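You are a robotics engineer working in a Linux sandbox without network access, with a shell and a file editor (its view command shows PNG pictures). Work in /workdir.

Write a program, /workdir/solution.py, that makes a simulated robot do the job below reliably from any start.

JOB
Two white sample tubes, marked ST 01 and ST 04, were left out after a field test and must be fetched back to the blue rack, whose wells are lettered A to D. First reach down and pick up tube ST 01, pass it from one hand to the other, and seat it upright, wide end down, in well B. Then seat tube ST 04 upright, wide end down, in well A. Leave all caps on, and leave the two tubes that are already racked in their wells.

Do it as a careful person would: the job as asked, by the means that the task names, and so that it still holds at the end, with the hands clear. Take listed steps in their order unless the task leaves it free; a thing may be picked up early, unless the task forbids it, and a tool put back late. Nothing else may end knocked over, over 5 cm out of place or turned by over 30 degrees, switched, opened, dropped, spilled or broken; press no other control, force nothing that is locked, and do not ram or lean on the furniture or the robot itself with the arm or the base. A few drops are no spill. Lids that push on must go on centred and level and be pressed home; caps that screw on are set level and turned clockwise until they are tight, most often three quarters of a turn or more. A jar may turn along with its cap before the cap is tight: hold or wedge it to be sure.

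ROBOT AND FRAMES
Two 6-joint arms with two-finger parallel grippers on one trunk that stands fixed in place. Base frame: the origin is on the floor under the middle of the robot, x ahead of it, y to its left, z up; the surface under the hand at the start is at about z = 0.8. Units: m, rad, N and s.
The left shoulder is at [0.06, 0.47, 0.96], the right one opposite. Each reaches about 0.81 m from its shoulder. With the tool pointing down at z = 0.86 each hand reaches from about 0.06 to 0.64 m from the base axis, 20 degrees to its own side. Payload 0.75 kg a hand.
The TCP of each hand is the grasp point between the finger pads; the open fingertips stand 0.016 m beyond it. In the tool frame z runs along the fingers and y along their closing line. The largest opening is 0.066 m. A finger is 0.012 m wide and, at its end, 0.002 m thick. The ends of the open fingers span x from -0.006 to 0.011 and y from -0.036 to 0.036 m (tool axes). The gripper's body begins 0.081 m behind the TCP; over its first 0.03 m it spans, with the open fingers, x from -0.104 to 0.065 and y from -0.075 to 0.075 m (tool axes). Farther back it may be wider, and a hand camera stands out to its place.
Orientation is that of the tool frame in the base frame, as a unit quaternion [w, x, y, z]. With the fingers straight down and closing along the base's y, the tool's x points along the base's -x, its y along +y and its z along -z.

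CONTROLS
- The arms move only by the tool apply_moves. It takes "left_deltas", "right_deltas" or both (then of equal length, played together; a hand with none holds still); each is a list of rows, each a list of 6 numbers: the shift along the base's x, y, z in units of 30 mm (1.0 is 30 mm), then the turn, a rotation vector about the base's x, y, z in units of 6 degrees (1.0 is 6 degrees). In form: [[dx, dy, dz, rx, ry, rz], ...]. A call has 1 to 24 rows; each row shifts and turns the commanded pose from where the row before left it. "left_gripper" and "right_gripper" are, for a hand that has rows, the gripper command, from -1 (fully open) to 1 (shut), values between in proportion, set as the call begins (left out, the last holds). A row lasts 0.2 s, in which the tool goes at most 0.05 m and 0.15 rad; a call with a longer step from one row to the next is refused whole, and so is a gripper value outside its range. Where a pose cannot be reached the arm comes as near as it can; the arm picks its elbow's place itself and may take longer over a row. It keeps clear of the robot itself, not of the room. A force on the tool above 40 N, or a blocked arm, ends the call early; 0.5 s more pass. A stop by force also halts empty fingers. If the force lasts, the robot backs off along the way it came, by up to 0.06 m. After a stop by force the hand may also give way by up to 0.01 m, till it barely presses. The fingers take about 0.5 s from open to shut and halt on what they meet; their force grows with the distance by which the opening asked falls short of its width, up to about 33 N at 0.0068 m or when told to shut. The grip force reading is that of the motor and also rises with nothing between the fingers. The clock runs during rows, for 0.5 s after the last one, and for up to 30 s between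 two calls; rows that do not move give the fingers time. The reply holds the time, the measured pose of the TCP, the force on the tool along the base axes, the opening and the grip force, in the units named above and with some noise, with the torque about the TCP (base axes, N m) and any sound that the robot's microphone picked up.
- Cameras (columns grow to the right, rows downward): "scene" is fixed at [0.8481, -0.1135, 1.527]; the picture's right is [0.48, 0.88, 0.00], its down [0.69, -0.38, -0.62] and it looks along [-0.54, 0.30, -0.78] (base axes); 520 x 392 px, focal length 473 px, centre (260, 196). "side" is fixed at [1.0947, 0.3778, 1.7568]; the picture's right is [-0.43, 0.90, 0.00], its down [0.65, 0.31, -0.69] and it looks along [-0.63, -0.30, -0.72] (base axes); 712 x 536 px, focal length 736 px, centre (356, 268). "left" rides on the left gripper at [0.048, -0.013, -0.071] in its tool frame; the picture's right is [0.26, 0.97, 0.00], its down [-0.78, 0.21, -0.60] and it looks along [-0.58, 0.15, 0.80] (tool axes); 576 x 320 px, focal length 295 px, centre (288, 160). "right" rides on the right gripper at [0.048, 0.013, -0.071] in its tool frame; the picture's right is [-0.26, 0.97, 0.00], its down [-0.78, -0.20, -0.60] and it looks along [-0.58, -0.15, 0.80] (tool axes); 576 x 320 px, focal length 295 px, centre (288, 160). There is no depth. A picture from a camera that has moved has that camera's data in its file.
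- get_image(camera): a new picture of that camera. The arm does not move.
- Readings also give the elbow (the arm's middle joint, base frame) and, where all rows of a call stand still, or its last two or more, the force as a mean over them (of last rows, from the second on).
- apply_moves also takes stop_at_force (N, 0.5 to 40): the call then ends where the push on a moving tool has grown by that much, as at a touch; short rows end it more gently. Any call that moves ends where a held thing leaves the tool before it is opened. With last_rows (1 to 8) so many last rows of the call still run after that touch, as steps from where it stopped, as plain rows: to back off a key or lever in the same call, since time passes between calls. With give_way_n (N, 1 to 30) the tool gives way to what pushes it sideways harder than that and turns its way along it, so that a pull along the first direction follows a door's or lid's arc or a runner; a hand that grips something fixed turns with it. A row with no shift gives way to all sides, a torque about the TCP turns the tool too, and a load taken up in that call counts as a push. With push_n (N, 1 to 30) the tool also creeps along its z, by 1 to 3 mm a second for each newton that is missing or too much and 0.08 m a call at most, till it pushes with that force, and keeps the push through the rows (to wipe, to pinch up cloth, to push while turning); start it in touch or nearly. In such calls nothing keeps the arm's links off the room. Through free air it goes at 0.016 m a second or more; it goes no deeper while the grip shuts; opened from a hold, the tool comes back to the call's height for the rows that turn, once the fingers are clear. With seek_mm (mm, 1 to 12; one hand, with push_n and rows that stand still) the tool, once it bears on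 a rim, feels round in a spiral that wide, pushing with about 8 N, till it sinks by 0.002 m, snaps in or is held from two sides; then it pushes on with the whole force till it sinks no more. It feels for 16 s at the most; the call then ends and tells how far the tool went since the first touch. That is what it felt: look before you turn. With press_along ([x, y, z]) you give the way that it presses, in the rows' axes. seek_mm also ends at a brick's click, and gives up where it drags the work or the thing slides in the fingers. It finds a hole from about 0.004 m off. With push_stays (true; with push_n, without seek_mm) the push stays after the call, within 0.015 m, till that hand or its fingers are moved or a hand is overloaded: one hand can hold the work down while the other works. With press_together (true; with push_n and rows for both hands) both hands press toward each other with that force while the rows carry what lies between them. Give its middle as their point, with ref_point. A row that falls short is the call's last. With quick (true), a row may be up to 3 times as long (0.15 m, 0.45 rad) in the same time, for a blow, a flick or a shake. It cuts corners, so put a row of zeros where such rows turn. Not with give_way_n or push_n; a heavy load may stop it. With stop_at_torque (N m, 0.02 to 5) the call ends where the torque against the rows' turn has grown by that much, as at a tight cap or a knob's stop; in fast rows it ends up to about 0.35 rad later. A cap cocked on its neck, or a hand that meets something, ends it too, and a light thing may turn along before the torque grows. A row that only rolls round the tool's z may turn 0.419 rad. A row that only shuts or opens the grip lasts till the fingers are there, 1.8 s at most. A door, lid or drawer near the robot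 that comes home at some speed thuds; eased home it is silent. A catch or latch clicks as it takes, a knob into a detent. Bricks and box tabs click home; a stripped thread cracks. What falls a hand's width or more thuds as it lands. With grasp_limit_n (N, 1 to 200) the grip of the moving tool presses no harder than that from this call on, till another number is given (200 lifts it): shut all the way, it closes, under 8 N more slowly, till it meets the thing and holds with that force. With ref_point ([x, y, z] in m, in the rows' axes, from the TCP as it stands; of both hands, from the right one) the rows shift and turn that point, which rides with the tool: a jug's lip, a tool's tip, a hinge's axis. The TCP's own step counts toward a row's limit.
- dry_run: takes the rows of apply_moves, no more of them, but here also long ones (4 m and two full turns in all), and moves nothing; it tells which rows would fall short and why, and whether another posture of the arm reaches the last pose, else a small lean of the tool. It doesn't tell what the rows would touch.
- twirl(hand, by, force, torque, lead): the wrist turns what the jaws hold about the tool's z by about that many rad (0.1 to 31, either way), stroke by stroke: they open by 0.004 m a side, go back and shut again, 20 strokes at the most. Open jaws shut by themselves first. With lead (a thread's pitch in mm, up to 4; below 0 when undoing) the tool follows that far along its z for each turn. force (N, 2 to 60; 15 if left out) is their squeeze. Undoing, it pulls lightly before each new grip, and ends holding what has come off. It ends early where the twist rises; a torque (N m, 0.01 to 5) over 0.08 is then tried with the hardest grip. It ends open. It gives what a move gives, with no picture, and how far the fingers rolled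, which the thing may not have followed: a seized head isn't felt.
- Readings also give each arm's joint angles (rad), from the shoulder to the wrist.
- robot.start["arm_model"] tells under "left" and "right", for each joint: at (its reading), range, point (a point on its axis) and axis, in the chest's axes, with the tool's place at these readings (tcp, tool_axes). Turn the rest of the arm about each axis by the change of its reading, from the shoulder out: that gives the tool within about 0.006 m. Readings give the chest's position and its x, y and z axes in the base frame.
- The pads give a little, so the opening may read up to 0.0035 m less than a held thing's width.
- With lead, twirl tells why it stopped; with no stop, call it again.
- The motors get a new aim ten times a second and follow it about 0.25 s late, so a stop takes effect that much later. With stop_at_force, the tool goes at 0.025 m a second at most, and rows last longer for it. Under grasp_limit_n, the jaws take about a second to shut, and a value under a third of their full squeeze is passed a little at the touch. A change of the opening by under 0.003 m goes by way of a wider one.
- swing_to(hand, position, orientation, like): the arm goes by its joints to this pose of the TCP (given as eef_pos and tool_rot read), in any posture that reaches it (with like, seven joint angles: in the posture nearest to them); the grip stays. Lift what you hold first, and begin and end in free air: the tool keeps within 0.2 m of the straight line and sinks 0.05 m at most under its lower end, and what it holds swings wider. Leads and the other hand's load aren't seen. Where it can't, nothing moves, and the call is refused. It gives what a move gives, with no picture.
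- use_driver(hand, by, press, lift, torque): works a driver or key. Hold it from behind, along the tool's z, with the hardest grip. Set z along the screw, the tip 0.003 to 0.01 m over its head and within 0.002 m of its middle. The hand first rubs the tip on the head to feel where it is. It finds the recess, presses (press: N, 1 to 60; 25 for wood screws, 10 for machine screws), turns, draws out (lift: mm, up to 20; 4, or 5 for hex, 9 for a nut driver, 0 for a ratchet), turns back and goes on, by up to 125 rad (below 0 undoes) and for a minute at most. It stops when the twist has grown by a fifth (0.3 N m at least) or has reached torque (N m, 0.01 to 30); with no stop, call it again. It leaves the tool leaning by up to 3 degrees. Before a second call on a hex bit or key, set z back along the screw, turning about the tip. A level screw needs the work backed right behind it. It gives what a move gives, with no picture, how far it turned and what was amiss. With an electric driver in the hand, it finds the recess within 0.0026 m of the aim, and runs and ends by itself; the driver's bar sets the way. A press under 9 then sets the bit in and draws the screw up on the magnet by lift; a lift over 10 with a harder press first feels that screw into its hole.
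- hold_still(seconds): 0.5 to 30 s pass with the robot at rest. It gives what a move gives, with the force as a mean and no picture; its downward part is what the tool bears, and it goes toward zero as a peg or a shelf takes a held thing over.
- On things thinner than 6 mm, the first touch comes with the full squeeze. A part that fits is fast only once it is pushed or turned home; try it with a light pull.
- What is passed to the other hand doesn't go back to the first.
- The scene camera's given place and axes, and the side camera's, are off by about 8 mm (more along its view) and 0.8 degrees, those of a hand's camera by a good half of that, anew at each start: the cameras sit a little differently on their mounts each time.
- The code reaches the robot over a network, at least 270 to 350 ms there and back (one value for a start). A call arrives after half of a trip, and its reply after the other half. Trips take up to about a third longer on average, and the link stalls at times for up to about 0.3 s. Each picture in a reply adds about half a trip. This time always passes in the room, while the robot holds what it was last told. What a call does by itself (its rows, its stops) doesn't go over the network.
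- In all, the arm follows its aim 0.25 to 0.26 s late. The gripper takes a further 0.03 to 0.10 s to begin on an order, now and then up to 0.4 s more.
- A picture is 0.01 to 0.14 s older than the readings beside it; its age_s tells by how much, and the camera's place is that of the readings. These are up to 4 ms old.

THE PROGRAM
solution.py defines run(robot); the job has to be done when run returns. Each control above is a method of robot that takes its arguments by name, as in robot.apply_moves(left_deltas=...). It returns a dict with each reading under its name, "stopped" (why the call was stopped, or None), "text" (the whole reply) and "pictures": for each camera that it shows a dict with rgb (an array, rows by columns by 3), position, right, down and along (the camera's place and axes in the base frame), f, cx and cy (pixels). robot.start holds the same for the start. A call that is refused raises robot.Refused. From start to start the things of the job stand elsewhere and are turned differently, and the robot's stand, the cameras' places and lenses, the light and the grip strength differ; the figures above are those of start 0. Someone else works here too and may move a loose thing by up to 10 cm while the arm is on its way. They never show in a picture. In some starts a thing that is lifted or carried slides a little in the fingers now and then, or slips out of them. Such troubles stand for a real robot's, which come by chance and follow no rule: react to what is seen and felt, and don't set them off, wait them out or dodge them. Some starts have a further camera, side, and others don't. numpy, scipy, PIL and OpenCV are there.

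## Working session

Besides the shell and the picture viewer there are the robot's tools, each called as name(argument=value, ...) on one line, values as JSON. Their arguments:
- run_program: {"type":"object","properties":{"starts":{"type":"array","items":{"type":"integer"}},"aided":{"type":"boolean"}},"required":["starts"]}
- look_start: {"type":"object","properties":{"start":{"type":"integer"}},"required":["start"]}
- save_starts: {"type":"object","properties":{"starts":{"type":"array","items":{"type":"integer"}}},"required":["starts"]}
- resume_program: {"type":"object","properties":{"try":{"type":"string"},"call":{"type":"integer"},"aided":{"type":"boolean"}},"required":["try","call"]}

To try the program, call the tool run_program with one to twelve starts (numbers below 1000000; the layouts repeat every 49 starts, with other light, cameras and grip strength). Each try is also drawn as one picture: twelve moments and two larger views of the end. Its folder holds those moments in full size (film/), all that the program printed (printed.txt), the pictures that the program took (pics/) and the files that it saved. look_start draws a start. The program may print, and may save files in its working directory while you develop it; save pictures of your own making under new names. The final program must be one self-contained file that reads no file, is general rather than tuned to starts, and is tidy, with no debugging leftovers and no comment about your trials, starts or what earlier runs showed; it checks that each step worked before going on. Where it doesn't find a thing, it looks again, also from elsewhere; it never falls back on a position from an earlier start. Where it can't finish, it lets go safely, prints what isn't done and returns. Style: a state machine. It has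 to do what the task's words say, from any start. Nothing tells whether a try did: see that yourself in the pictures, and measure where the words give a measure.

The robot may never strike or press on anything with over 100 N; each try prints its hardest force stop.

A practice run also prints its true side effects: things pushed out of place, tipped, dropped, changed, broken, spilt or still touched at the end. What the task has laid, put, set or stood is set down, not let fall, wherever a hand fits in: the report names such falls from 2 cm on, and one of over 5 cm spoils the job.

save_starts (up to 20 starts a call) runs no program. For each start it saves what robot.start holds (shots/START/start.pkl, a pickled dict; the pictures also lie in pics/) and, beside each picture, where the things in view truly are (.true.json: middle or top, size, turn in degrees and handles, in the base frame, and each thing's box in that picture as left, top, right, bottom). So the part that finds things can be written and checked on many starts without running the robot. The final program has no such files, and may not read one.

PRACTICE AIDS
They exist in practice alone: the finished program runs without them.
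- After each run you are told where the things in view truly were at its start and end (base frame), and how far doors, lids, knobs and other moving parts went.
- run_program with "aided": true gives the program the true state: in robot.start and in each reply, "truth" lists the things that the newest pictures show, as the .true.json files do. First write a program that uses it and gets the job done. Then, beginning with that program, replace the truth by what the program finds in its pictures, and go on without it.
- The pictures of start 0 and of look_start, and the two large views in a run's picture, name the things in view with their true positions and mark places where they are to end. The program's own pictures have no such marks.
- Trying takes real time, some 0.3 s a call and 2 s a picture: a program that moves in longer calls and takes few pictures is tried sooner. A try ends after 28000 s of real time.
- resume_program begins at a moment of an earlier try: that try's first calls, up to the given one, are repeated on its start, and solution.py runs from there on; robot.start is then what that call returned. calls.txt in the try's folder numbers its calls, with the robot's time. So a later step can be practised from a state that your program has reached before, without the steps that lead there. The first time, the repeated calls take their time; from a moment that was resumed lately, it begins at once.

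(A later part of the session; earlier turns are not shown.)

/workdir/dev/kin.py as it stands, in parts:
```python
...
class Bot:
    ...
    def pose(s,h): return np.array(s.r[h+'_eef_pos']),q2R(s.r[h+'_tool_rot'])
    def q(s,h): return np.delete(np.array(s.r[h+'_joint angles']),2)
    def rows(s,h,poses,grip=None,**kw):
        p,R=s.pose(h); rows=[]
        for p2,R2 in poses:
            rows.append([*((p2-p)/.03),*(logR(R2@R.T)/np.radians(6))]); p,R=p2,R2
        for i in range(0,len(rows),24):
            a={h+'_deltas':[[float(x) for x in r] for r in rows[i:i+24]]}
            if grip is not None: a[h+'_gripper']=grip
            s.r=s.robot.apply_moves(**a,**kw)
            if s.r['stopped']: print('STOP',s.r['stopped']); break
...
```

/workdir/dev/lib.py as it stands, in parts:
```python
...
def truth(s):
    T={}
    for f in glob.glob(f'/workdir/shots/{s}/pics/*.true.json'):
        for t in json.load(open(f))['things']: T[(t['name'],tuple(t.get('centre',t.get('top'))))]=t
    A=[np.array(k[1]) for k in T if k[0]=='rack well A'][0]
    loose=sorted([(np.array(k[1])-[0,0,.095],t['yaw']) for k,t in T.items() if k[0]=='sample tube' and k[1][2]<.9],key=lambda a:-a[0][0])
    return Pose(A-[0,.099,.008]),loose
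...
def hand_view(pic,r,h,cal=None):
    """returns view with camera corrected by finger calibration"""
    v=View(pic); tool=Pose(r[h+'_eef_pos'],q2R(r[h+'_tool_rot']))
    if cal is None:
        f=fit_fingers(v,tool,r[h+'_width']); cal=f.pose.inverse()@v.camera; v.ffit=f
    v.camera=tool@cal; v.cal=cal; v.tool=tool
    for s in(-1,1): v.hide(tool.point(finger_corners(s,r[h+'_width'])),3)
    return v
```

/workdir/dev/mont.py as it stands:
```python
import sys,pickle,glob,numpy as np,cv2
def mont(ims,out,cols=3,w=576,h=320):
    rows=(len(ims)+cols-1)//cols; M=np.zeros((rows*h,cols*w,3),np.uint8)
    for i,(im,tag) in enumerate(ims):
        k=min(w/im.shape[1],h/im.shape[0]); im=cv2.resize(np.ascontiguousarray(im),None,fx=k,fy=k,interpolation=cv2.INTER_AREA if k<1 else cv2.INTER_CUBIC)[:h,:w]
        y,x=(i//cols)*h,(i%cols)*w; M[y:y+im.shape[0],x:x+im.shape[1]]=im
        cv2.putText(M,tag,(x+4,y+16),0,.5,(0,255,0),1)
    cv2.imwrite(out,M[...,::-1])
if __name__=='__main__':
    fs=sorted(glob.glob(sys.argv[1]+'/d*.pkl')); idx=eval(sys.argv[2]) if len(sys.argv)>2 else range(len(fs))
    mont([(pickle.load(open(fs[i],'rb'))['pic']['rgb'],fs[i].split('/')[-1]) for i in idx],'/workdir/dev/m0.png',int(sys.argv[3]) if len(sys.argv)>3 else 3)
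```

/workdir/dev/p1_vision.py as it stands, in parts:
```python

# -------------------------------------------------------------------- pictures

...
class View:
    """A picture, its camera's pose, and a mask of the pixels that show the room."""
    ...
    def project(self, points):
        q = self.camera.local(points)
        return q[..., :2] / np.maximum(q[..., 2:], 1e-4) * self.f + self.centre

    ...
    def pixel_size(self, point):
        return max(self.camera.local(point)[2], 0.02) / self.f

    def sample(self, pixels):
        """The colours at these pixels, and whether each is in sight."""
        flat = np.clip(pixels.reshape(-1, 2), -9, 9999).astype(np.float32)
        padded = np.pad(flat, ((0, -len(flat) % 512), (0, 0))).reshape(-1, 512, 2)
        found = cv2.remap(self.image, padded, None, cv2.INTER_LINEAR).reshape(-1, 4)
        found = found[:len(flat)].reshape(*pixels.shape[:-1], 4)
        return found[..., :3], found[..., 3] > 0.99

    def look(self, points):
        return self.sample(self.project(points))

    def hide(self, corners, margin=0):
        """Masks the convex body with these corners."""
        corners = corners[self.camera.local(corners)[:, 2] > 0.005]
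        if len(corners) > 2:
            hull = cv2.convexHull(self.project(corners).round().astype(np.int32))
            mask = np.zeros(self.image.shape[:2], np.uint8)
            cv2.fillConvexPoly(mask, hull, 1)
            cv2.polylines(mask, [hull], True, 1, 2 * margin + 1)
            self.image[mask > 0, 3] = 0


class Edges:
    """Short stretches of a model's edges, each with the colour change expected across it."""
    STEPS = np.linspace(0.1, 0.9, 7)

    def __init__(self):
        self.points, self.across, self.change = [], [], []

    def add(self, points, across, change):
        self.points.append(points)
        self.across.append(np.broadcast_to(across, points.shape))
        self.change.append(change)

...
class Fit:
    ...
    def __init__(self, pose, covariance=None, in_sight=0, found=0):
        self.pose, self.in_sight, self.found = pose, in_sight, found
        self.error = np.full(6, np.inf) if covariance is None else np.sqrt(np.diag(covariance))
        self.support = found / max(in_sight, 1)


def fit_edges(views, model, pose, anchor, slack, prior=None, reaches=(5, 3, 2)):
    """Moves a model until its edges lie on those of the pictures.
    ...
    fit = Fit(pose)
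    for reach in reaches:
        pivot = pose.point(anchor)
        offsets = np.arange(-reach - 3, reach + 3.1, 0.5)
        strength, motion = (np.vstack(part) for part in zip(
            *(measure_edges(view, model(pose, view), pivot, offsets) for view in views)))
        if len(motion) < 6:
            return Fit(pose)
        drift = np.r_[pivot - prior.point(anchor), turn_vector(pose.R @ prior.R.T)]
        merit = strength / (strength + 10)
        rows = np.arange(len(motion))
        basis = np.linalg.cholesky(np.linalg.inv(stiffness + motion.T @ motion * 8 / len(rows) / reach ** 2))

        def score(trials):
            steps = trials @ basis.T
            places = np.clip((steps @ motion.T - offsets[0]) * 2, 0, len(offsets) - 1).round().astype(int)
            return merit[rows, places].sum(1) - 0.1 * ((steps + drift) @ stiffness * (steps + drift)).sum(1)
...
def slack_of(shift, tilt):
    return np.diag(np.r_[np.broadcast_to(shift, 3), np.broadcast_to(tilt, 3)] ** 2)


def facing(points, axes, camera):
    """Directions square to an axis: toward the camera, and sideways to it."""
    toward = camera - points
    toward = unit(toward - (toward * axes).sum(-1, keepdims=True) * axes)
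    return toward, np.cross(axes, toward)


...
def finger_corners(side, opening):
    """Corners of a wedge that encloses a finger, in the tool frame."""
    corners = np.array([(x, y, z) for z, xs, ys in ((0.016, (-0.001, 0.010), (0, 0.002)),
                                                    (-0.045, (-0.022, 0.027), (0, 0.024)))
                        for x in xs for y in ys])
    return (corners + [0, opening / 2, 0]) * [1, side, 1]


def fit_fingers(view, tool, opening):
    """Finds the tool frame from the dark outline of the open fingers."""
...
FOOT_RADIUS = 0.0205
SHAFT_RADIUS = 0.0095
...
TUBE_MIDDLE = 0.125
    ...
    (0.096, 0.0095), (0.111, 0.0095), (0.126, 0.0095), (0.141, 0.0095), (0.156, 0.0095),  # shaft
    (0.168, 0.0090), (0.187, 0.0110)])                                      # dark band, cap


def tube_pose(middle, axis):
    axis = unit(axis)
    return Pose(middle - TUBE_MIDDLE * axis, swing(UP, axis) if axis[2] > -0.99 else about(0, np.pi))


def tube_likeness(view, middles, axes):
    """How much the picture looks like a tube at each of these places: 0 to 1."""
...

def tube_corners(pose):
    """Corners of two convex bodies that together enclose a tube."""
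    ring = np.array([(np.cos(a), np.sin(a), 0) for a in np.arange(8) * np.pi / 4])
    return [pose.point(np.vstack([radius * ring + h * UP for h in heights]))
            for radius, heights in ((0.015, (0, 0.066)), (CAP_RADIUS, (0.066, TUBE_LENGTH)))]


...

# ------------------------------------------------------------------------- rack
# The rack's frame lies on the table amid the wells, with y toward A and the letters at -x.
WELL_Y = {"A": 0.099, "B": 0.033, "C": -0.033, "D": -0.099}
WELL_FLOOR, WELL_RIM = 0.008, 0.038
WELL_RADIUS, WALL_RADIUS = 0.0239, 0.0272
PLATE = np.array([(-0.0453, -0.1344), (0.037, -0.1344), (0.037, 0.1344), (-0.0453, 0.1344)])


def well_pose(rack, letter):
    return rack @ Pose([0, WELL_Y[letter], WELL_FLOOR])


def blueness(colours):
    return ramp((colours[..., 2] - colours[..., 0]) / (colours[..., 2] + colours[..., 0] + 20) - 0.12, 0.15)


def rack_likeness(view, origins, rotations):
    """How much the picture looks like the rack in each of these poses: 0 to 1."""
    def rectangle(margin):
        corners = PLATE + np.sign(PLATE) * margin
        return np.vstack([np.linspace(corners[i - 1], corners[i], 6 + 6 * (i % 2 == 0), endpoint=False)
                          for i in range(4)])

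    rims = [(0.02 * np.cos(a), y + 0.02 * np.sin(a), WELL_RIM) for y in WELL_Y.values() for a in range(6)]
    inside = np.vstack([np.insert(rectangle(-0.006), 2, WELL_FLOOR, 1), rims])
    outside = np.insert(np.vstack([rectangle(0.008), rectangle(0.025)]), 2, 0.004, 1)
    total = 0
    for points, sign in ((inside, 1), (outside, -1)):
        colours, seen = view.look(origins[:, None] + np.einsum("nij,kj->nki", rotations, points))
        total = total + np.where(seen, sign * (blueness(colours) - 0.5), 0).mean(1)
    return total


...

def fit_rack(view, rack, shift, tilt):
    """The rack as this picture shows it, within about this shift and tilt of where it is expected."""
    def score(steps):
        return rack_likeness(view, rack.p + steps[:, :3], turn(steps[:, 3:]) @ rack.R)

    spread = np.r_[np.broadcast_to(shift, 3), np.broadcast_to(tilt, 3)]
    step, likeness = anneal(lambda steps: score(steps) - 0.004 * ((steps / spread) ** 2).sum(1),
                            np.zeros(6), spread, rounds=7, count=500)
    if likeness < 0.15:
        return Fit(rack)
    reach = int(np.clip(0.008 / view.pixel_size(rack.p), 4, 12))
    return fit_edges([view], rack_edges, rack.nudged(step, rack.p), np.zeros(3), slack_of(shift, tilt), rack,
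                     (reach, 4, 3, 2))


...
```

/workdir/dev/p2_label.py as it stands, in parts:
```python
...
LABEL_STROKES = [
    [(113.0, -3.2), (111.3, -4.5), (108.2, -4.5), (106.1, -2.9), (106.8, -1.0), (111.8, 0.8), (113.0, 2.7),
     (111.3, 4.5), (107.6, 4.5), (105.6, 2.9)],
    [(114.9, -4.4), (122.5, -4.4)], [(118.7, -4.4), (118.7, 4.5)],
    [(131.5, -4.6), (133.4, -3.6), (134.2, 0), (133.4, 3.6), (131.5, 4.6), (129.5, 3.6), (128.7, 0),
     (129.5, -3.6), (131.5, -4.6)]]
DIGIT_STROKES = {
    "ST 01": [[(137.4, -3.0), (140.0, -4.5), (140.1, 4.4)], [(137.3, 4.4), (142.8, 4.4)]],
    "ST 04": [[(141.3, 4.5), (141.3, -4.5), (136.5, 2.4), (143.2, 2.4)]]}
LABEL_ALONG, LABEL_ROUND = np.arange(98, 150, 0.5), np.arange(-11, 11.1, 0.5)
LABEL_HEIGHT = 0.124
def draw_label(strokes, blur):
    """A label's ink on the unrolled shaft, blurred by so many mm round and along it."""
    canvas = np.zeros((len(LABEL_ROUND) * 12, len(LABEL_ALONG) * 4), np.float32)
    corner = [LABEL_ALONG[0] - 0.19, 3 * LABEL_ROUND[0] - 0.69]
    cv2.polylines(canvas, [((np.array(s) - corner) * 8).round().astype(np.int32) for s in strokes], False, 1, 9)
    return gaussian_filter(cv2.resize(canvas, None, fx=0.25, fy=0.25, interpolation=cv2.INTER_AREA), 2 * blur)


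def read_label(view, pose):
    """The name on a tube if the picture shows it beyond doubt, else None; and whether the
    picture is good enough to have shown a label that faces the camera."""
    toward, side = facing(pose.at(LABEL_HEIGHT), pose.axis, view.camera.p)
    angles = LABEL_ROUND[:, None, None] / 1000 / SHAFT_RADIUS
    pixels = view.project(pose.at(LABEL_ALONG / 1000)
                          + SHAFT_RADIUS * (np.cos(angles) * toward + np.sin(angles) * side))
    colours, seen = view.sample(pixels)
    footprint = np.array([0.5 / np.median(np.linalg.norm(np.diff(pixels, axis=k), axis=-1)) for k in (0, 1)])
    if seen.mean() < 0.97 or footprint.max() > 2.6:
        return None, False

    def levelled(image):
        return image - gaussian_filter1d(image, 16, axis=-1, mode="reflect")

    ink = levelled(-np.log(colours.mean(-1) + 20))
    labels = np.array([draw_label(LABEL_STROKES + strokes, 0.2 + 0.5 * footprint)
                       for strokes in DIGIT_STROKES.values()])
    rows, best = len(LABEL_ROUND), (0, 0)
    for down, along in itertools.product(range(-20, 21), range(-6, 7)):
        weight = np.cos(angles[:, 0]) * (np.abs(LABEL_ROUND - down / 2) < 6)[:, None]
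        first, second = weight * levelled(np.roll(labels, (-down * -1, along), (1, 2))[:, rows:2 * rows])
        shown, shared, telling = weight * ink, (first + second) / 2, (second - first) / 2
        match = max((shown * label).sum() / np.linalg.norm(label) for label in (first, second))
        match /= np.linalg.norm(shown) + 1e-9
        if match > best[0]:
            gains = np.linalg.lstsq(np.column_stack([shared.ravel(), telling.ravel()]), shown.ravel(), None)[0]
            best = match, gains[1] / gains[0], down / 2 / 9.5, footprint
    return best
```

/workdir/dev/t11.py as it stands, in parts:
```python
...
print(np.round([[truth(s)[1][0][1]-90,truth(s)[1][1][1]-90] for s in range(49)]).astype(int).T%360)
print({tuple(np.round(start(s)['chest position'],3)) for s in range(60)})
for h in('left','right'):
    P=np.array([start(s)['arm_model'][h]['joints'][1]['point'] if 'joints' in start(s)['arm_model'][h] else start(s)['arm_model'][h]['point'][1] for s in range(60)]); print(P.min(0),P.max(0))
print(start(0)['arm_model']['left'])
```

```bash
cd /workdir; mkdir -p dev/old; cp dev/p0_base.py dev/p1_vision.py dev/old/
cat > dev/p0_base.py <<'EOF'
"""Fetches the sample tubes ST 01 and ST 04 back to wells B and A of the blue rack.

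Things are found by fitting models of them to the pictures, and every camera is tied to the
rack. The hands hold a tube from the side and correct their own errors from what they see.
"""
import copy
import itertools

import cv2
import numpy as np
from scipy.ndimage import gaussian_filter, gaussian_filter1d, maximum_filter1d
from scipy.spatial.distance import cdist
from scipy.spatial.transform import Rotation

UP = np.array([0.0, 0.0, 1.0])
TABLE_Z = 0.8
DEG = np.pi / 180
RANDOM = np.random.default_rng(0)


class Setback(Exception):
    """A step did not work; the job has to take stock before it goes on."""


# --------------------------------------------------------------------- geometry

def length(v):
    return np.linalg.norm(v, axis=-1)


def unit(v):
    return v / np.maximum(length(v)[..., None], 1e-12)


def turn(vector):
    return Rotation.from_rotvec(vector).as_matrix()


def turn_vector(matrix):
    return Rotation.from_matrix(matrix).as_rotvec()


def about(axis, angle):
    """Rotation matrices about the x (0), y (1) or z (2) axis."""
    i, j = (axis + 1) % 3, (axis + 2) % 3
    matrix = np.zeros(np.shape(angle) + (3, 3))
    matrix[..., axis, axis] = 1
    matrix[..., i, i] = matrix[..., j, j] = np.cos(angle)
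    matrix[..., j, i], matrix[..., i, j] = np.sin(angle), -np.sin(angle)
    return matrix


def transposed(matrix):
    return np.swapaxes(matrix, -1, -2)


def angle_between(a, b):
    return np.arctan2(length(np.cross(a, b)), (a * b).sum(-1))


def swing(a, b):
    """The least rotation that takes direction a to direction b."""
    return turn(unit(np.cross(a, b)) * angle_between(a, b))


def ramp(value, full):
    return np.clip(value / full, 0.0, 1.0)


class Pose:
    """A rigid frame, or a row of them: position p and axes R (as columns)."""

    def __init__(self, p=(0, 0, 0), R=np.eye(3)):
        rows = np.broadcast_shapes(np.shape(p)[:-1], np.shape(R)[:-2])
        self.p, self.R = p + np.zeros(rows + (3,)), R + np.zeros(rows + (3, 3))

    def __matmul__(self, other):
        return Pose(self.p + (self.R @ other.p[..., None])[..., 0], self.R @ other.R)

    def __getitem__(self, rows):
        return Pose(self.p[rows], self.R[rows])

    @property
    def axis(self):
        return self.R[..., 2]

    def inverse(self):
        return Pose(R=transposed(self.R)) @ Pose(-self.p)

    def point(self, local):
        """These local points in the base frame; a row of frames gives a set of points each."""
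        return np.asarray(local) @ transposed(self.R) + (self.p if self.p.ndim == 1 else self.p[:, None])

    def local(self, points):
        return self.inverse().point(points)

    def at(self, height):
        """The point at this height on the frame's z axis."""
        return self.p + np.multiply.outer(height, self.axis)

    def shifted(self, offset):
        return Pose(self.p + offset, self.R)

    def nudged(self, step, pivot):
        """Turned by step[3:] about the pivot, then shifted by step[:3]."""
        return Pose(pivot + step[..., :3], turn(step[..., 3:])) @ self.shifted(-pivot)

    def step_to(self, other):
        """The shift and turn from this pose to the other."""
        return np.concatenate([other.p - self.p, turn_vector(other.R @ transposed(self.R))], -1)


def lining_up(a, b):
    """The least motion that takes the origin and z axis of pose a to those of pose b."""
    return Pose(b.p, swing(a.axis, b.axis)) @ Pose(-a.p)


def rod(a, b, radius, count):
    """A row of spheres (x, y, z, radius) from a to b."""
    return np.insert(np.linspace(a, b, count, axis=-2), 3, radius, -1)


def placed(pose, spheres):
    return np.insert(pose.point(spheres[:, :3]), 3, spheres[:, 3], -1)


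def anneal(score, start, spread, rounds=6, count=300):
    """Random search for the best score near a start; score takes rows of parameters."""
    best, spread = np.array(start, float), np.array(spread, float)
    for _ in range(rounds):
        trials = best + RANDOM.normal(size=(count, len(best))) * spread
        trials[0] = best
        scores = score(trials)
        best = trials[np.argmax(scores)]
        spread *= 0.65
    return best, scores.max()
EOF
python - <<'EOF'
import re
f='/workdir/dev/p1_vision.py'; s=open(f).read()
s=s.replace('''            self.image[mask > 0, 3] = 0

''','''            self.image[mask > 0, 3] = 0

    def without(self, spheres, target):
        """A copy in which those spheres are masked that are nearer than the target point."""
        view = copy.copy(self)
        mask = np.ones(self.image.shape[:2], np.uint8)
        nearer = length(spheres[:, :3] - self.camera.p) < length(target - self.camera.p)
        for sphere in spheres[nearer & (self.camera.local(spheres[:, :3])[:, 2] > 2 * spheres[:, 3])]:
            cv2.circle(mask, self.project(sphere[:3]).round().astype(int).tolist(),
                       int(sphere[3] / self.pixel_size(sphere[:3])), 0, -1)
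        view.image = np.dstack([self.image[..., :3], self.image[..., 3] * mask])
        return view

''')
s=s.replace('''        drift = np.r_[pivot - prior.point(anchor), turn_vector(pose.R @ prior.R.T)]''','''        drift = (prior @ Pose(anchor)).step_to(pose @ Pose(anchor))''')
a=s.index('def tube_corners'); b=s.index('# ------------------------------------------------------------------------- rack')
s=s[:a]+'''def fit_tube(views, middle, axis, slack, prior=None):
    """Fits a tube from a rough place; gives the fit, with its likeness and its merit in all."""
    def likeness(middles, axes):
        return np.mean([tube_likeness(view, middles, unit(axes)) for view in views], 0)

    spread = np.minimum(np.sqrt(np.diag(slack)), np.r_[[0.003] * 3, [3 * DEG] * 3])
    best, _ = anneal(lambda x: likeness(x[:, :3], x[:, 3:]), np.r_[middle, axis], spread, rounds=4, count=150)
    reach = int(np.clip(0.004 / min(view.pixel_size(middle) for view in views), 3, 12))
    fit = fit_edges(views, tube_edges, tube_pose(best[:3], best[3:], prior), TUBE_MIDDLE * UP, slack,
                    prior or tube_pose(middle, axis), (reach, 3, 2))
    fit.likeness = likeness(fit.pose.at(TUBE_MIDDLE)[None], fit.pose.axis[None])[0]
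    fit.merit = fit.likeness + fit.support
    return fit


def search_tubes(view, middles, axes, slack, most):
    """The tubes that a picture shows at or near any of the given trial places."""
    within = view.look(middles + 0.03 * axes)[1] | view.look(middles - 0.03 * axes)[1]
    middles, axes = middles[within], axes[within]
    scores = np.zeros(len(middles))
    for i in range(0, len(middles), 4000):
        scores[i:i + 4000] = tube_likeness(view, middles[i:i + 4000], axes[i:i + 4000])
    fits = []
    while len(fits) < most and scores.max(initial=0) > 0.3:
        i = np.argmax(scores)
        fits.append(fit_tube([view], middles[i], axes[i], slack))
        sight = unit(middles[i] - view.camera.p)
        scores[length(np.cross(middles - middles[i], sight)) < 0.015] = -1
    return [fit for fit in fits if fit.merit > 1.35 and fit.support > 0.7 and fit.found > 15]


def track_tube(views, expected, shift, tilt):
    """The tube within about this shift and tilt of where it is expected, or None."""
    slack = slack_of(shift, tilt)
    draws = RANDOM.normal(size=(8000, 6)) * 1.2
    middles = expected.at(TUBE_MIDDLE) + draws[:, :3] * shift
    axes = unit(expected.axis + draws[:, 3:] * tilt)
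    scores = np.mean([tube_likeness(view, middles, axes) for view in views], 0) - 0.005 * (draws ** 2).sum(1)
    fits = [fit_tube(views, expected.at(TUBE_MIDDLE), expected.axis, slack, expected)]
    for _ in range(3):
        i = np.argmax(scores)
        fits.append(fit_tube(views, middles[i], axes[i], slack, expected))
        scores[length(middles - middles[i]) < np.max(shift) / 2] = -9
    best = max(fits, key=lambda fit: fit.merit + 0.01 * fit.found)
    return best if best.merit > 1.05 and best.support > 0.6 and best.found >= 8 else None


'''+s[b:]
s=s.replace('''def tube_pose(middle, axis):
    axis = unit(axis)
    return Pose(middle - TUBE_MIDDLE * axis, swing(UP, axis) if axis[2] > -0.99 else about(0, np.pi))
''','''TUBE_SPHERES = np.vstack([rod((0, 0, 0.012), (0, 0, 0.012), FOOT_RADIUS + 0.002, 1),
                          rod((0, 0, 0.035), (0, 0, 0.055), 0.016, 2), rod((0, 0, 0.075), (0, 0, 0.186), 0.012, 9)])


def tube_pose(middle, axis, like=None):
    axis, like = unit(axis), like or Pose()
    return Pose(middle - TUBE_MIDDLE * axis, swing(like.axis, axis) @ like.R)
''').replace('''# dark band, cap


TUBE_SPHERES''','''# dark band, cap
TUBE_SPHERES''')
s=s.replace('''def rack_likeness(view, origins, rotations):''','''def rack_likeness(view, poses):''').replace('''view.look(origins[:, None] + np.einsum("nij,kj->nki", rotations, points))''','''view.look(poses.point(points))''')
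a=s.index('def fit_rack')
s=s[:a]+'''def hide_near_wall(view, well):
    """Masks the part of a well's wall that lies between the camera and a tube in the well."""
    toward, side = facing(well.p, well.axis, view.camera.p)
    for start in np.arange(-3, 3) * np.pi / 6:
        view.hide(np.array([well.at(height) + radius * (np.cos(a) * toward + np.sin(a) * side)
                            for a in (start, start + np.pi / 6) for radius in (WELL_RADIUS, WALL_RADIUS)
                            for height in (-WELL_FLOOR, WELL_DEPTH)]), 1)


def fit_rack(view, rack, pivot, shift, tilt):
    """The rack as a picture shows it, within about this shift, and this tilt about the pivot,
    of where it is expected; None if it is not there."""
    spread = np.sqrt(np.diag(slack_of(shift, tilt)))

    def score(steps):
        return rack_likeness(view, rack.nudged(steps, pivot)) - 0.004 * ((steps / spread) ** 2).sum(1)

    step, likeness = anneal(score, np.zeros(6), spread, rounds=7, count=500)
    if likeness < 0.15:
        return None
    reach = int(np.clip(0.008 / view.pixel_size(rack.p), 4, 12))
    fit = fit_edges([view], rack_edges, rack.nudged(step, pivot), rack.local(pivot), slack_of(shift, tilt), rack,
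                    (reach, 4, 3, 2))
    return fit if fit.support > 0.5 and fit.found > 25 else None


def search_rack(view):
    """The rack anywhere on the table: its fits, in both of the ways round that it might stand."""
    rows, columns = np.nonzero(blueness(view.image) * view.image[..., 3] > 0.9)
    rays = view.rays(np.column_stack([columns, rows]))
    rays = rays[rays[:, 2] < -0.1]
    places = view.camera.p + rays * ((TABLE_Z + 0.02 - view.camera.p[2]) / rays[:, 2:])
    places = places[within_work_area(places)]
    if len(places) < 50:
        return []
    trials = Pose(places[RANDOM.integers(len(places), size=8000)] - 0.02 * UP,
                  about(2, RANDOM.uniform(-np.pi / 2, np.pi / 2, 8000)))
    best = trials[np.argmax(rack_likeness(view, trials))]
    fits = [fit_rack(view, best @ Pose(R=about(2, half_turn)), best.p, (0.015, 0.015, 0.008), (DEG, DEG, 6 * DEG))
            for half_turn in (0, np.pi)]
    return [fit for fit in fits if fit]
'''
s=s.replace('''WELL_FLOOR, WELL_RIM = 0.008, 0.038
''','''WELL_FLOOR, WELL_RIM = 0.008, 0.038
WELL_DEPTH = WELL_RIM - WELL_FLOOR
''').replace('''(-0.0453, 0.1344)])
''','''(-0.0453, 0.1344)])
RACK_SPHERES = np.vstack([rod((x, -0.115, 0.015), (x, 0.115, 0.015), 0.026, 9) for x in (-0.016, 0.012)])
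''')
s=s.replace('''        self.pose, self.in_sight, self.found = pose, in_sight, found
''','''        self.pose, self.in_sight, self.found = pose, in_sight, found
        self.likeness = self.merit = 0
''')
open(f,'w').write(s)
f='/workdir/dev/p0_base.py'; s=open(f).read()
s=s.replace('''DEG = np.pi''','''WORK_AREA = np.array([[0.16, -0.55], [0.88, 0.62]])  # the part of the table that the hands can reach
DEG = np.pi''').replace('''class Pose:''','''def within_work_area(points):
    return ((points[..., :2] > WORK_AREA[0]) & (points[..., :2] < WORK_AREA[1])).all(-1)


class Pose:''')
open(f,'w').write(s)
f='/workdir/dev/p2_label.py'; s=open(f).read()
a=s.index('def read_label')
s=s[:a]+'''def levelled(image):
    return image - gaussian_filter1d(image, 16, axis=-1, mode="reflect")


def read_label(view, pose):
    """The name on a tube and how sure that is (1 is beyond doubt); (None, 0) if no label faces
    the camera; None if the picture is too poor to tell."""
    toward, side = facing(pose.at(LABEL_HEIGHT), pose.axis, view.camera.p)
    angles = LABEL_ROUND[:, None, None] / 1000 / SHAFT_RADIUS
    pixels = view.project(pose.at(LABEL_ALONG / 1000)
                          + SHAFT_RADIUS * (np.cos(angles) * toward + np.sin(angles) * side))
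    colours, seen = view.sample(pixels)
    footprint = np.array([0.5 / np.median(length(np.diff(pixels, axis=k))) for k in (0, 1)])
    if seen.mean() < 0.97 or footprint.max() > 2.6:
        return None
    ink = levelled(-np.log(colours.mean(-1) + 20))
    labels = levelled(np.array([draw_label(LABEL_STROKES + strokes, 0.2 + 0.5 * footprint)
                                for strokes in DIGIT_STROKES.values()]))
    rows, best, leaning = len(LABEL_ROUND), 0, 0
    for down, along in itertools.product(range(-19, 20), range(-6, 7)):
        weight = np.cos(angles[:, 0]) * (np.abs(LABEL_ROUND - down / 2) < 6)[:, None]
        first, second = (weight * np.roll(labels[:, rows - down:2 * rows - down], along, 2)).reshape(2, -1)
        shown = (weight * ink).ravel()
        match = max(shown @ unit(first), shown @ unit(second)) / (length(shown) + 1e-9)
        if match > best:
            shared, telling = np.linalg.lstsq(np.column_stack([first + second, second - first]), shown, None)[0]
            best, leaning = match, telling / shared
    sureness = ramp(best - 0.76, 0.12) * ramp(abs(leaning) - 0.35, 0.4)
    if not sureness:
        return None if best > 0.6 or footprint.max() > 2 else (None, 0)
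    return list(DIGIT_STROKES)[int(leaning > 0)], sureness
'''
open(f,'w').write(s)
EOF
cat > dev/p3_arm.py <<'EOF'

# ------------------------------------------------------------------------- arms

UPPER_ARM, CROOK = np.hypot(0.3, 0.06), np.arctan2(0.06, 0.3)
FOREARM, HAND_LENGTH = 0.3, 0.1997
LEVEL_TOOL = about(1, np.pi / 2)  # fingers along the base's x, camera underneath
JOINT_WEIGHTS = np.array([0.5, 0.45, 0.35, 0.12, 0.2, 0.08])
FULL_OPENING = 0.066
FINGER_SPHERES = np.array([
    (0.004, 0.001, 0.011, 0.005), (0.003, 0.003, 0.001, 0.008), (-0.003, 0.006, -0.013, 0.008),
    (0.010, 0.006, -0.013, 0.008), (-0.005, 0.008, -0.028, 0.011), (0.012, 0.008, -0.028, 0.011),
    (-0.009, 0.012, -0.046, 0.014), (0.015, 0.012, -0.046, 0.014), (0.003, 0.014, -0.068, 0.022)])
PALM_SPHERES = np.vstack(
    [rod((x, -0.06, -0.098), (x, 0.06, -0.098), 0.021, 6) for x in (-0.008, 0.02, 0.048)]
    + [rod((-0.083, 0, -0.105), (-0.035, 0, -0.105), 0.031, 3), rod((0, 0, -0.13), (0, 0, -0.2), 0.042, 3)])


class Arm:
    """The kinematics of one arm; joint positions come singly or in rows."""

    def __init__(self, name, start):
        model = start["arm_model"][name]
        side = 1 if name == "right" else -1
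        self.signs = np.array([side, 1, 1, side, 1, side])
        self.shoulder = np.add(start["chest position"], model["point"][1])
        self.limits = np.delete(model["range"], 2, 0).T + [[0.1], [-0.1]]

    def links(self, joints):
        """The elbow's place and the tool's pose."""
        waist, shoulder, elbow, twist, bend, roll = (joints * self.signs).T
        plane = about(2, waist)
        corner = self.shoulder + UPPER_ARM * (plane @ about(1, shoulder + CROOK))[..., 2]
        forearm = plane @ about(1, shoulder + elbow - np.pi / 2)
        axes = forearm @ about(0, twist) @ about(1, bend) @ about(0, roll) @ LEVEL_TOOL
        return corner, Pose(corner + FOREARM * forearm[..., 0] + HAND_LENGTH * axes[..., 2], axes)

    def tool_at(self, joints):
        return self.links(joints)[1]

    def stretch(self, tools):
        return length(tools.at(-HAND_LENGTH) - self.shoulder)

    def solve(self, tools, near=np.zeros(6)):
        """Joint positions for a row of tool poses, the wrist nearest to near; NaN where out of reach."""
        wrist, stretch = tools.at(-HAND_LENGTH) - self.shoulder, self.stretch(tools)
        reachable = (stretch > 0.15) & (stretch < UPPER_ARM + FOREARM - 0.004)
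        stretch = np.where(reachable, stretch, FOREARM)
        waist, rise = np.arctan2(wrist[:, 1], wrist[:, 0]), np.arctan2(wrist[:, 2], length(wrist[:, :2]))
        spread = UPPER_ARM ** 2 - FOREARM ** 2
        shoulder = np.pi / 2 - rise - np.arccos((stretch ** 2 + spread) / (2 * UPPER_ARM * stretch)) - CROOK
        slope = np.arccos((stretch ** 2 - spread) / (2 * FOREARM * stretch)) - rise
        rest = transposed(about(2, waist) @ about(1, slope)) @ tools.R @ LEVEL_TOOL.T
        options = self.signs * np.array([np.column_stack([
            waist, shoulder, slope + np.pi / 2 - shoulder, np.arctan2(s * rest[:, 1, 0], -s * rest[:, 2, 0]),
            s * np.arccos(np.clip(rest[:, 0, 0], -1, 1)), np.arctan2(s * rest[:, 0, 1], s * rest[:, 0, 2])])
            for s in (1, -1)])
        allowed = reachable & ((options > self.limits[0]) & (options < self.limits[1])).all(2)
        best = np.where(allowed, np.abs(options - near)[..., 3:] @ [1, 0, 0.5], np.inf).argmin(0)
        return np.where(allowed.any(0)[:, None], options[best, np.arange(len(best))], np.nan)

    def refine(self, joints, goal, free_axis):
        """Joint positions near these that give the tool this pose. Where a straight wrist
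        would have to spin round for it, the turn about the free axis is let go."""
        weights = np.eye(6)
        weights[3:, 3:] = 0.15 * (np.eye(3) - 0.9 * np.outer(free_axis, free_axis))
        start, damping = joints, 0.003 ** 2
        for _ in range(4):
            tool = self.tool_at(joints)
            slopes = weights @ tool.step_to(self.tool_at(joints + 1e-5 * np.eye(6))).T / 1e-5
            step = np.linalg.solve(slopes.T @ slopes + damping * np.eye(6),
                                   slopes.T @ weights @ tool.step_to(goal) + damping * (start - joints))
            joints = np.clip(joints + step * min(1, 0.4 / (np.abs(step).max() + 1e-9)), *self.limits)
        return joints


class Hand(Arm):
    """An arm with its gripper and camera: what is read, what is believed, and how to move it."""

    def __init__(self, robot, name):
        super().__init__(name, robot.start)
        self.robot, self.name, self.other = robot, name, None
        self.error = Pose()  # the true tool frame, in the frame that the motors tell
        self.load = None     # the pose of a held tube in the tool frame
        self.update(robot.start)
        self.mount = self.stated_mount = self.read.inverse() @ View(robot.start["pictures"][name]).camera
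        self.mount_support = 0
        self.open_view = self.view(robot.start["pictures"][name])

    def update(self, reply):
        w, x, y, z = reply[self.name + "_tool_rot"]
        self.read = Pose(reply[self.name + "_eef_pos"], Rotation.from_quat([x, y, z, w]).as_matrix())
        self.joints = np.delete(reply[self.name + "_joint angles"], 2)
        self.opening = reply[self.name + "_width"]

    @property
    def tool(self):
        return self.read @ self.error

    @property
    def held(self):
        return self.tool @ self.load

    def correct(self, believed, true):
        """Learns the hand's error from a tube that truly is elsewhere than the hand took it to be."""
        self.error = self.read.inverse() @ lining_up(believed, true) @ self.tool

    def view(self, picture):
        """A picture of the hand's camera, placed by where it shows the fingers, and these masked."""
        view = View(picture)
        self.read = view.camera @ self.stated_mount.inverse()
        if self.mount_support < 0.85 and self.opening > FULL_OPENING - 0.003:
            fit = fit_fingers(view, self.read, self.opening)
            if fit.support > max(self.mount_support, 0.5):
                self.mount, self.mount_support = fit.pose.inverse() @ view.camera, fit.support
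        view.camera = self.tool @ self.mount
        for side in (-1, 1):
            view.hide(self.tool.point(finger_corners(side, self.opening)), 3)
        return view

    # The room that the arm takes up.

    def spheres(self, joints, opening=None, loaded=True):
        finger = FINGER_SPHERES + [0, (opening or self.opening) / 2, 0, 0]
        parts = [finger, finger * [1, -1, 1, 1], PALM_SPHERES]
        if self.load and loaded:
            parts.append(placed(self.load, TUBE_SPHERES))
        elbow, tool = self.links(joints)
        return np.concatenate([placed(tool @ self.error, np.vstack(parts)),
                               rod(tool.at(-HAND_LENGTH), elbow, 0.04, 8)[..., 1:, :]], -2)

    def clearance(self, joints, obstacles, opening=None, loaded=True):
        """For rows of joint positions: the least gap to the obstacles and to the table."""
        spheres = self.spheres(joints, opening, loaded)
        flat = spheres.reshape(-1, 4)
        gaps = np.minimum((cdist(flat[:, :3], obstacles[:, :3]) - obstacles[:, 3]).min(1), flat[:, 2] - TABLE_Z)
        return (gaps - flat[:, 3]).reshape(spheres.shape[:2]).min(1)

    def joints_for(self, tools, near=np.zeros(6)):
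        """Joint positions that truly give this row of tool poses; NaN where out of reach."""
        joints = self.solve(tools, near)
        for i in np.nonzero(np.isfinite(joints[:, 0]))[0]:
            joints[i] = self.refine(joints[i], tools[i] @ self.error.inverse(), UP)
        return joints

    def route(self, goal, obstacles):
        """Corners of a path in joint space from here to the goal that keeps clear, or None."""
        ends = np.array([self.joints, goal])
        tools, end_gaps = self.tool_at(ends), self.clearance(ends, obstacles)

        def is_clear(a, b, margin):
            path = np.linspace(a, b, int(np.abs(b - a) @ JOINT_WEIGHTS / 0.025) + 3)
            needed = end_gaps - 0.003 + 0.25 * cdist(self.tool_at(path).p, tools.p)
            return (self.clearance(path, obstacles) > np.minimum(needed.min(1), margin)).all()

        def ways_out(i):
            count = 40
            shifts = (np.outer(RANDOM.uniform(0, 0.25, count), UP) + RANDOM.normal(size=(count, 3)) * [0.04, 0.04, 0]
                      - np.outer(RANDOM.uniform(0, 0.1, count), tools[i].axis))
            corners = self.solve(tools[i].shifted(shifts), ends[i])
            return np.vstack([ends[i], corners[np.isfinite(corners[:, 0])]])

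        for margin in (0.05, 0.035, 0.02):
            if is_clear(*ends, margin):
                return ends
            firsts, lasts = (np.array([c for c in ways_out(i) if is_clear(ends[i], c, margin)]) for i in (0, 1))
            firsts_w, lasts_w, ends_w = (joints * JOINT_WEIGHTS for joints in (firsts, lasts, ends))
            lengths = cdist(firsts_w, ends_w[:1]) + cdist(firsts_w, lasts_w) + cdist(ends_w[1:], lasts_w)
            order = np.argsort(lengths, axis=None)
            for i, j in zip(*np.unravel_index(np.r_[order[:60], order[60::8]], lengths.shape)):
                if is_clear(firsts[i], lasts[j], margin):
                    return np.array([ends[0], firsts[i], lasts[j], goal])
        return None

    # Moving.

    def command(self, rows, **options):
        reply = self.robot.apply_moves(**{self.name + "_deltas": np.round(rows, 4).tolist()}, **options)
        for hand in (self, self.other):
            hand.update(reply)
        for hand in (self, self.other):
            if hand.load and hand.opening < SHAFT_RADIUS:
                hand.load = None
                raise Setback(f"the tube has left the {hand.name} hand")
        if reply["stopped"]:
            raise Setback(f"the {self.name} arm was stopped: {reply['stopped']}")

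    def play(self, path):
        """Runs through these joint positions, a row from each to the next, and comes to rest."""
        tools = self.tool_at(path)
        rows = np.vstack([tools[:-1].step_to(tools[1:]) / np.repeat([0.03, 6 * DEG], 3), np.zeros(6)])
        for part in np.array_split(rows, -(-len(rows) // 24)):
            self.command(part)

    def travel(self, corners):
        """Goes along a route."""
        pace = 0.018 if self.load else 0.028
        path = [corners[:1]]
        for a, b in zip(corners, corners[1:]):
            tools = self.tool_at(np.linspace(a, b, 11))
            steps = 10 * tools[:-1].step_to(tools[1:])
            count = max(length(steps[:, :3]).max() / pace, length(steps[:, 3:]).max() / 0.1,
                        np.abs(b - a).max() / 0.12)
            evenly = np.linspace(0, 1, int(np.ceil(1.2 * count)) + 1)[1:]
            path.append(a + np.outer(0.7 * evenly + 0.15 * (1 - np.cos(np.pi * evenly)), b - a))
        if len(np.vstack(path)) > 1:
            self.play(np.vstack(path))
        if length(self.read.p - self.tool_at(corners[-1]).p) > 0.03:
            raise Setback(f"the {self.name} arm did not arrive")

    def glide(self, goal, free_axis=UP, pace=0.01, tolerance=0.004):
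        """Goes straight to a true tool pose, and adds to the command while the soft joints lag."""
        goal = goal @ self.error.inverse()
        for attempt in range(5):
            step = self.read.step_to(goal)
            if attempt and length(step[:3]) + 0.1 * length(np.cross(step[3:], free_axis)) < tolerance:
                break
            if attempt:
                step[3:] -= (step[3:] @ free_axis) * free_axis
            start, path = self.tool_at(self.joints), [self.joints]
            count = int(max(length(step[:3]) / pace, length(step[3:]) / 0.05)) + 1
            for part in np.arange(1, count + 1) / count:
                path.append(self.refine(path[-1], start.nudged(part * step, start.p), free_axis))
            self.play(np.array(path))
        if length(self.read.p - goal.p) > 0.012:
            raise Setback(f"the {self.name} hand did not get to its place")

    def open(self, opening=FULL_OPENING):
        self.load = None
        self.command(np.zeros((3, 6)), **{self.name + "_gripper": 1 - 2 * opening / FULL_OPENING})

    def close(self):
        """Shuts the fingers, and tells whether they have met something as thick as a tube."""
        self.command(np.zeros((5, 6)), **{self.name + "_gripper": 1.0})
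        return 0.012 < self.opening < 0.03
EOF
cat > dev/t14.py <<'EOF'
from lib import *
class R: start=start(0)
h=Hand(R,'left'); print(h.tool_at(h.joints).step_to(h.read).round(4),h.mount_support)
q=RANDOM.uniform(-1,1,(1000,6))*[1,.5,.6,1.5,1.5,1.5]+[0,.2,1.5,0,0,0]
t=h.tool_at(q); q2=h.solve(t,q); print(np.nanmax(np.abs(q-q2)),np.isnan(q2[:,0]).mean())
T=time.time(); print(h.spheres(q).shape,h.spheres(q[0]).shape, h.clearance(q,TUBE_SPHERES).shape,time.time()-T)
T=time.time(); g=t[0].shifted([.01,.01,0]); print(h.tool_at(h.refine(q[0],g,UP)).step_to(g),time.time()-T)
EOF
python dev/t14.py
```

```text
[-0.0005  0.0001 -0.0004  0.0022  0.0002 -0.    ] 1.0
3.0730973321624333e-13 0.0
(1000, 49, 4) (49, 4) (1000,) 0.08347296714782715
[ 2.64765805e-06  1.55549613e-06  1.10740729e-06 -1.30810947e-05
  2.83443627e-05 -2.59994641e-04] 0.003128528594970703
```

```bash
cd /workdir; cat > dev/p4_plan.py <<'EOF'

# ------------------------------------------------------------- choosing postures

GRIP_POINT = np.array([0.003, 0, -0.003])  # where a tube's axis passes between the pads
STAND_OFF = 0.085
RELEASE_OPENING = 0.04


def side_grip(height, pitch):
    """The tool, in a tube's frame, that holds it at this height with the fingers pitched down."""
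    axes = about(1, pitch) @ LEVEL_TOOL
    return Pose(height * UP - axes @ GRIP_POINT, axes)


def side_grips(heights, pitches, best_height, best_pitch=22):
    """Grips, each with a cost, among those that keep the cap off the gripper's body."""
    return [(side_grip(height, pitch * DEG), 10 * abs(height - best_height) + 0.015 * abs(pitch - best_pitch))
            for height, pitch in itertools.product(heights, pitches)
            if (TUBE_LENGTH - height) * np.sin(pitch * DEG) < 0.055]


def squared(grip):
    """The grip, turned about the tube so that the fingers close along the tube frame's y."""
    return Pose(R=about(2, np.arctan2(grip.R[0, 1], grip.R[1, 1]))) @ grip


def backward(tools, tube):
    """The direction in which the hand draws away from a tube."""
    return unit(np.cross(tube.axis, tools.R[..., 1]))


def posture_costs(hand, tools, shifts, obstacles, opening=FULL_OPENING, loaded=False):
    """How awkward each of a row of tool poses is, together with these shifts of it."""
    joints = hand.solve(tools)
    postures = [joints] + [hand.solve(tools.shifted(shift), joints) for shift in shifts]
    stretch = np.array([hand.stretch(tools.shifted(shift)) for shift in [0, *shifts]])
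    costs = (0.3 * np.abs(joints[:, 3]) + 0.1 * np.abs(joints[:, 5])
             + 0.5 * np.max([np.abs(other - joints)[:, 3] for other in postures], 0)
             + 25 * np.maximum(stretch.max(0) - 0.56, 0) + 10 * np.maximum(0.25 - stretch.min(0), 0))
    costs[np.isnan(costs)] = np.inf
    rows = np.isfinite(costs)
    if rows.any():
        gaps = np.min([hand.clearance(posture[rows], obstacles, opening, loaded) for posture in postures], 0)
        costs[rows] += np.where(gaps > 0.002, 1500 * np.maximum(0.05 - gaps, 0) ** 2, np.inf)
    return costs


def best_stance(hand, tube, grip, obstacles, opening=FULL_OPENING, rise=0.05):
    """The best side from which to have a tube in this grip: its cost and the tool's pose."""
    x, y, _ = -tube.local(hand.shoulder)
    tools = tube @ Pose(R=about(2, np.arctan2(y, x) + np.arange(0, 360, 5) * DEG)) @ squared(grip)
    back = STAND_OFF * backward(tools, tube)
    costs = posture_costs(hand, tools, [back / 2, back, rise * UP], obstacles, opening)
    return costs.min(), tools[np.argmin(costs)]


def meeting_place(giver, taker_grip, obstacles, tubes):
    """The giver's tool pose for passing its tube on: low, roomy and easy for both arms."""
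    taker, count = giver.other, 1500
    feet = RANDOM.uniform([0.28, -0.18, TABLE_Z + 0.04], [0.52, 0.18, TABLE_Z + 0.26], (count, 3))
    across = np.arctan2(*(taker.shoulder - giver.shoulder)[1::-1])
    headings = across + RANDOM.uniform(-40, 40, count) * DEG
    costs, tools = 4 * feet[:, 2], {}
    for hand, grip, heading in ((giver, squared(giver.load.inverse()), headings),
                                (taker, taker_grip, headings + np.pi + RANDOM.uniform(-35, 35, count) * DEG)):
        tools[hand] = Pose(feet, about(2, heading)) @ grip
        costs += posture_costs(hand, tools[hand], [STAND_OFF * backward(tools[hand], Pose())], obstacles,
                               loaded=hand is giver)
    costs += 8 * np.maximum(0.15 - cdist(feet[:, :2], [tube.p[:2] for tube in tubes]).min(1), 0)
    if not np.isfinite(costs.min()):
        raise Setback("there is no room to pass the tube")
    return tools[giver][np.argmin(costs)]


def lookouts(hand, points, appeal, obstacles, blockers):
    """Joint positions, best first, from which the hand's camera sees these points.

    appeal rates a row of places for the camera; blockers are spheres that it cannot see through.
    """
    count, sample = 12000, hand.open_view
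    axes = (about(2, RANDOM.uniform(-np.pi, np.pi, count)) @ about(1, RANDOM.uniform(35, 115, count) * DEG)
            @ about(0, RANDOM.normal(0, 20, count) * DEG) @ LEVEL_TOOL)
    aims = sample.rays(RANDOM.uniform([0.25, 0.3], [1.75, 1.2], (count, 2)) * sample.centre) @ sample.camera.R
    tools = Pose(points.mean(0), axes) @ hand.mount.shifted(-hand.mount.p) @ Pose(
        -aims * RANDOM.uniform(0.16, 0.42, (count, 1))) @ hand.mount.inverse()
    joints = hand.solve(tools)
    rows = np.isfinite(joints[:, 0]) & (tools.p[:, 2] > TABLE_Z + 0.17) & (tools.p[:, 0] > WORK_AREA[0, 0])
    joints, tools = joints[rows], tools[rows]
    cameras = tools @ hand.mount
    pixels = sample.project(sample.camera.point(cameras.local(points).reshape(-1, 3)))
    in_view = np.mean([sample.sample(pixels + nudge)[1] for nudge in ((20, 0), (-20, 0), (0, 20), (0, -20))], 0)
    scores = (appeal(cameras.p) + 4 * in_view.reshape(len(joints), -1).mean(1)
              - 0.8 * length((joints - hand.joints) * JOINT_WEIGHTS) - 0.15 * np.abs(joints[:, [3, 5]]).sum(1)
              - 15 * np.maximum(hand.stretch(tools) - 0.56, 0) - 0.6 * ramp(0.4 - np.abs(joints[:, 4]), 0.2))
    best = np.argsort(-scores)[:250]
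    if not len(best):
        return []
    sights = np.linspace(cameras.p[best, None], points, 16, axis=2)
    blocked = (cdist(sights.reshape(-1, 3), blockers[:, :3]) < blockers[:, 3] + 0.008).any(1)
    gaps = hand.clearance(joints[best], obstacles)
    scores = scores[best] - 4 * blocked.reshape(sights.shape[:3]).any(2).mean(1) - 60 * np.maximum(0.06 - gaps, 0)
    best = best[[i for i in np.argsort(-scores) if gaps[i] > 0.035][:4]]
    return hand.joints_for(tools[best])
EOF
cat > dev/p5_world.py <<'EOF'

# ------------------------------------------------------------------- the world

SIDES = about(2, np.arange(0, 360, 10) * DEG)[..., 0]
TRUNK_SPHERES = rod((0, 0, 0.85), (0, 0, 1.5), 0.05, 12)


class Tube:
    """One of the two tubes that were left out."""

    def __init__(self, pose):
        self.resting, self.holder, self.name = pose, None, None
        self.votes = dict.fromkeys(DIGIT_STROKES, 0.0)
        self.sides_seen = np.zeros(len(SIDES), bool)

    @property
    def pose(self):
        return self.holder.held if self.holder else self.resting

    def sides_facing(self, eyes):
        """For each of a row of camera places, the sides of the tube on which it could read a label."""
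        sights = self.pose.local(eyes) - LABEL_HEIGHT * UP
        return unit(sights * [1, 1, 0]) @ SIDES.T > np.cos(45 * DEG)

    def note_label(self, view, seen):
        reading = read_label(view, seen)
        if reading and reading[0]:
            self.votes[reading[0]] += reading[1]
        elif reading:
            self.sides_seen |= self.sides_facing(view.camera.p[None])[0]


class World:
    """What is known of the rack, the tubes and the cameras, and the ways to find out more."""

    def __init__(self, robot):
        self.robot = robot
        self.hands = left, right = Hand(robot, "left"), Hand(robot, "right")
        left.other, right.other = right, left
        self.fixed = {name: View(picture).camera for name, picture in robot.start["pictures"].items()
                      if name not in ("left", "right")}
        self.rack, self.tubes = None, []

    def picture(self, camera):
        return self.robot.get_image(camera=camera)["pictures"][camera]

    def fixed_view(self, name):
        view = View(self.picture(name))
        view.camera = self.fixed[name]
        return view

    def hand_view(self, hand):
        return hand.view(self.picture(hand.name))

    # What is in the way.

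    def standing_about(self, but=None):
        """The poses of the tubes that no hand holds."""
        racked = [well_pose(self.rack, letter) for letter in "CD"] if self.rack else []
        return racked + [tube.pose for tube in self.tubes if tube is not but and not tube.holder]

    def things(self, but=None):
        """Spheres that cover the robot's trunk, the rack and the tubes that no hand holds."""
        parts = [TRUNK_SPHERES] + [rod(hand.shoulder - 0.12 * UP, hand.shoulder, 0.075, 3) for hand in self.hands]
        parts += [placed(pose, TUBE_SPHERES) for pose in self.standing_about(but)]
        return np.vstack(parts + ([placed(self.rack, RACK_SPHERES)] if self.rack else []))

    def obstacles(self, hand, but=None):
        """All that this hand has to keep clear of, except for one tube."""
        other = hand.other
        return np.vstack([self.things(but), rod(other.shoulder, other.links(other.joints)[0], 0.05, 6),
                          other.spheres(other.joints, loaded=not (but and but.holder))])

    def unblocked(self, view, target, owner=None, but=None):
        """The view, masked where an arm or a tube is in front of the target point."""
        parts = [hand.spheres(hand.joints, loaded=not (but and but.holder))
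                 for hand in self.hands if hand is not owner]
        parts += [placed(pose, TUBE_SPHERES) for pose in self.standing_about(but)]
        return view.without(np.vstack(parts), target)

    # Going places.

    def go(self, hand, goals):
        """Takes the hand to the first of these joint positions to which there is a clear way."""
        for goal in goals:
            corners = hand.route(goal, self.obstacles(hand)) if np.isfinite(goal).all() else None
            if corners is not None:
                hand.travel(corners)
                return True
        return False

    def park(self, hand):
        """Takes the hand up and aside, near to its own shoulder."""
        inward = -np.sign(hand.shoulder[1])
        tools = Pose(hand.shoulder + [[0.3, 0.08 * inward, 0.17], [0.28, 0, 0.22]],
                     about(2, 15 * DEG * inward) @ about(1, 60 * DEG) @ LEVEL_TOOL)
        return length(hand.tool.p - tools.p).min() < 0.04 or self.go(hand, hand.solve(tools))

    def look_at(self, hand, points, appeal, but=None, keep_off=np.zeros((0, 4))):
        """Takes the hand to where its camera has a good view of these points."""
        return self.go(hand, lookouts(hand, points, appeal, np.vstack([self.obstacles(hand), keep_off]),
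                                      self.blockers(hand, but)))

    def blockers(self, hand, but):
        spheres = self.obstacles(hand, but)
        return spheres[spheres[:, 2] > TABLE_Z + 0.05]

    # The rack.

    def find_rack(self, views):
        """Looks for the rack anywhere in these views, and ties the fixed cameras among them to it."""
        def occupancy(view, rack):
            wells = [well_pose(rack, letter) for letter in WELL_Y]
            return tube_likeness(view, np.array([well.at(TUBE_MIDDLE) for well in wells]), np.tile(rack.axis, (4, 1)))

        fits = [(name, fit) for name, view in views.items() for fit in search_rack(view)]
        if not fits:
            return False
        if self.rack:
            heading = self.rack.R[:, 0]
        else:
            heading = sum(fit.pose.R[:, 0] * (fit.found + 30 * occupancy(views[name], fit.pose) @ [-1, -1, 1, 1])
                          for name, fit in fits)
        fits = [(name, fit) for name, fit in fits if fit.pose.R[:, 0] @ heading > 0]
        if not fits:
            return False
        most = max(fit.found for _, fit in fits)
        leader = next(fit.pose for _, fit in fits if fit.found == most)
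        fits = [(name, fit.pose) for name, fit in fits if length(fit.pose.p - leader.p) < 0.06]
        x, y, _ = np.mean([pose.p for _, pose in fits], 0)
        forward = np.mean([pose.R[:, 0] for _, pose in fits], 0)
        self.rack = Pose((x, y, TABLE_Z), about(2, np.arctan2(forward[1], forward[0])))
        for name, pose in fits:
            if name in self.fixed and self.tie_to_rack(views[name]):
                self.fixed[name] = views[name].camera
        return True

    def tie_to_rack(self, view, hand=None, shift=0.012, tilt=0.5 * DEG):
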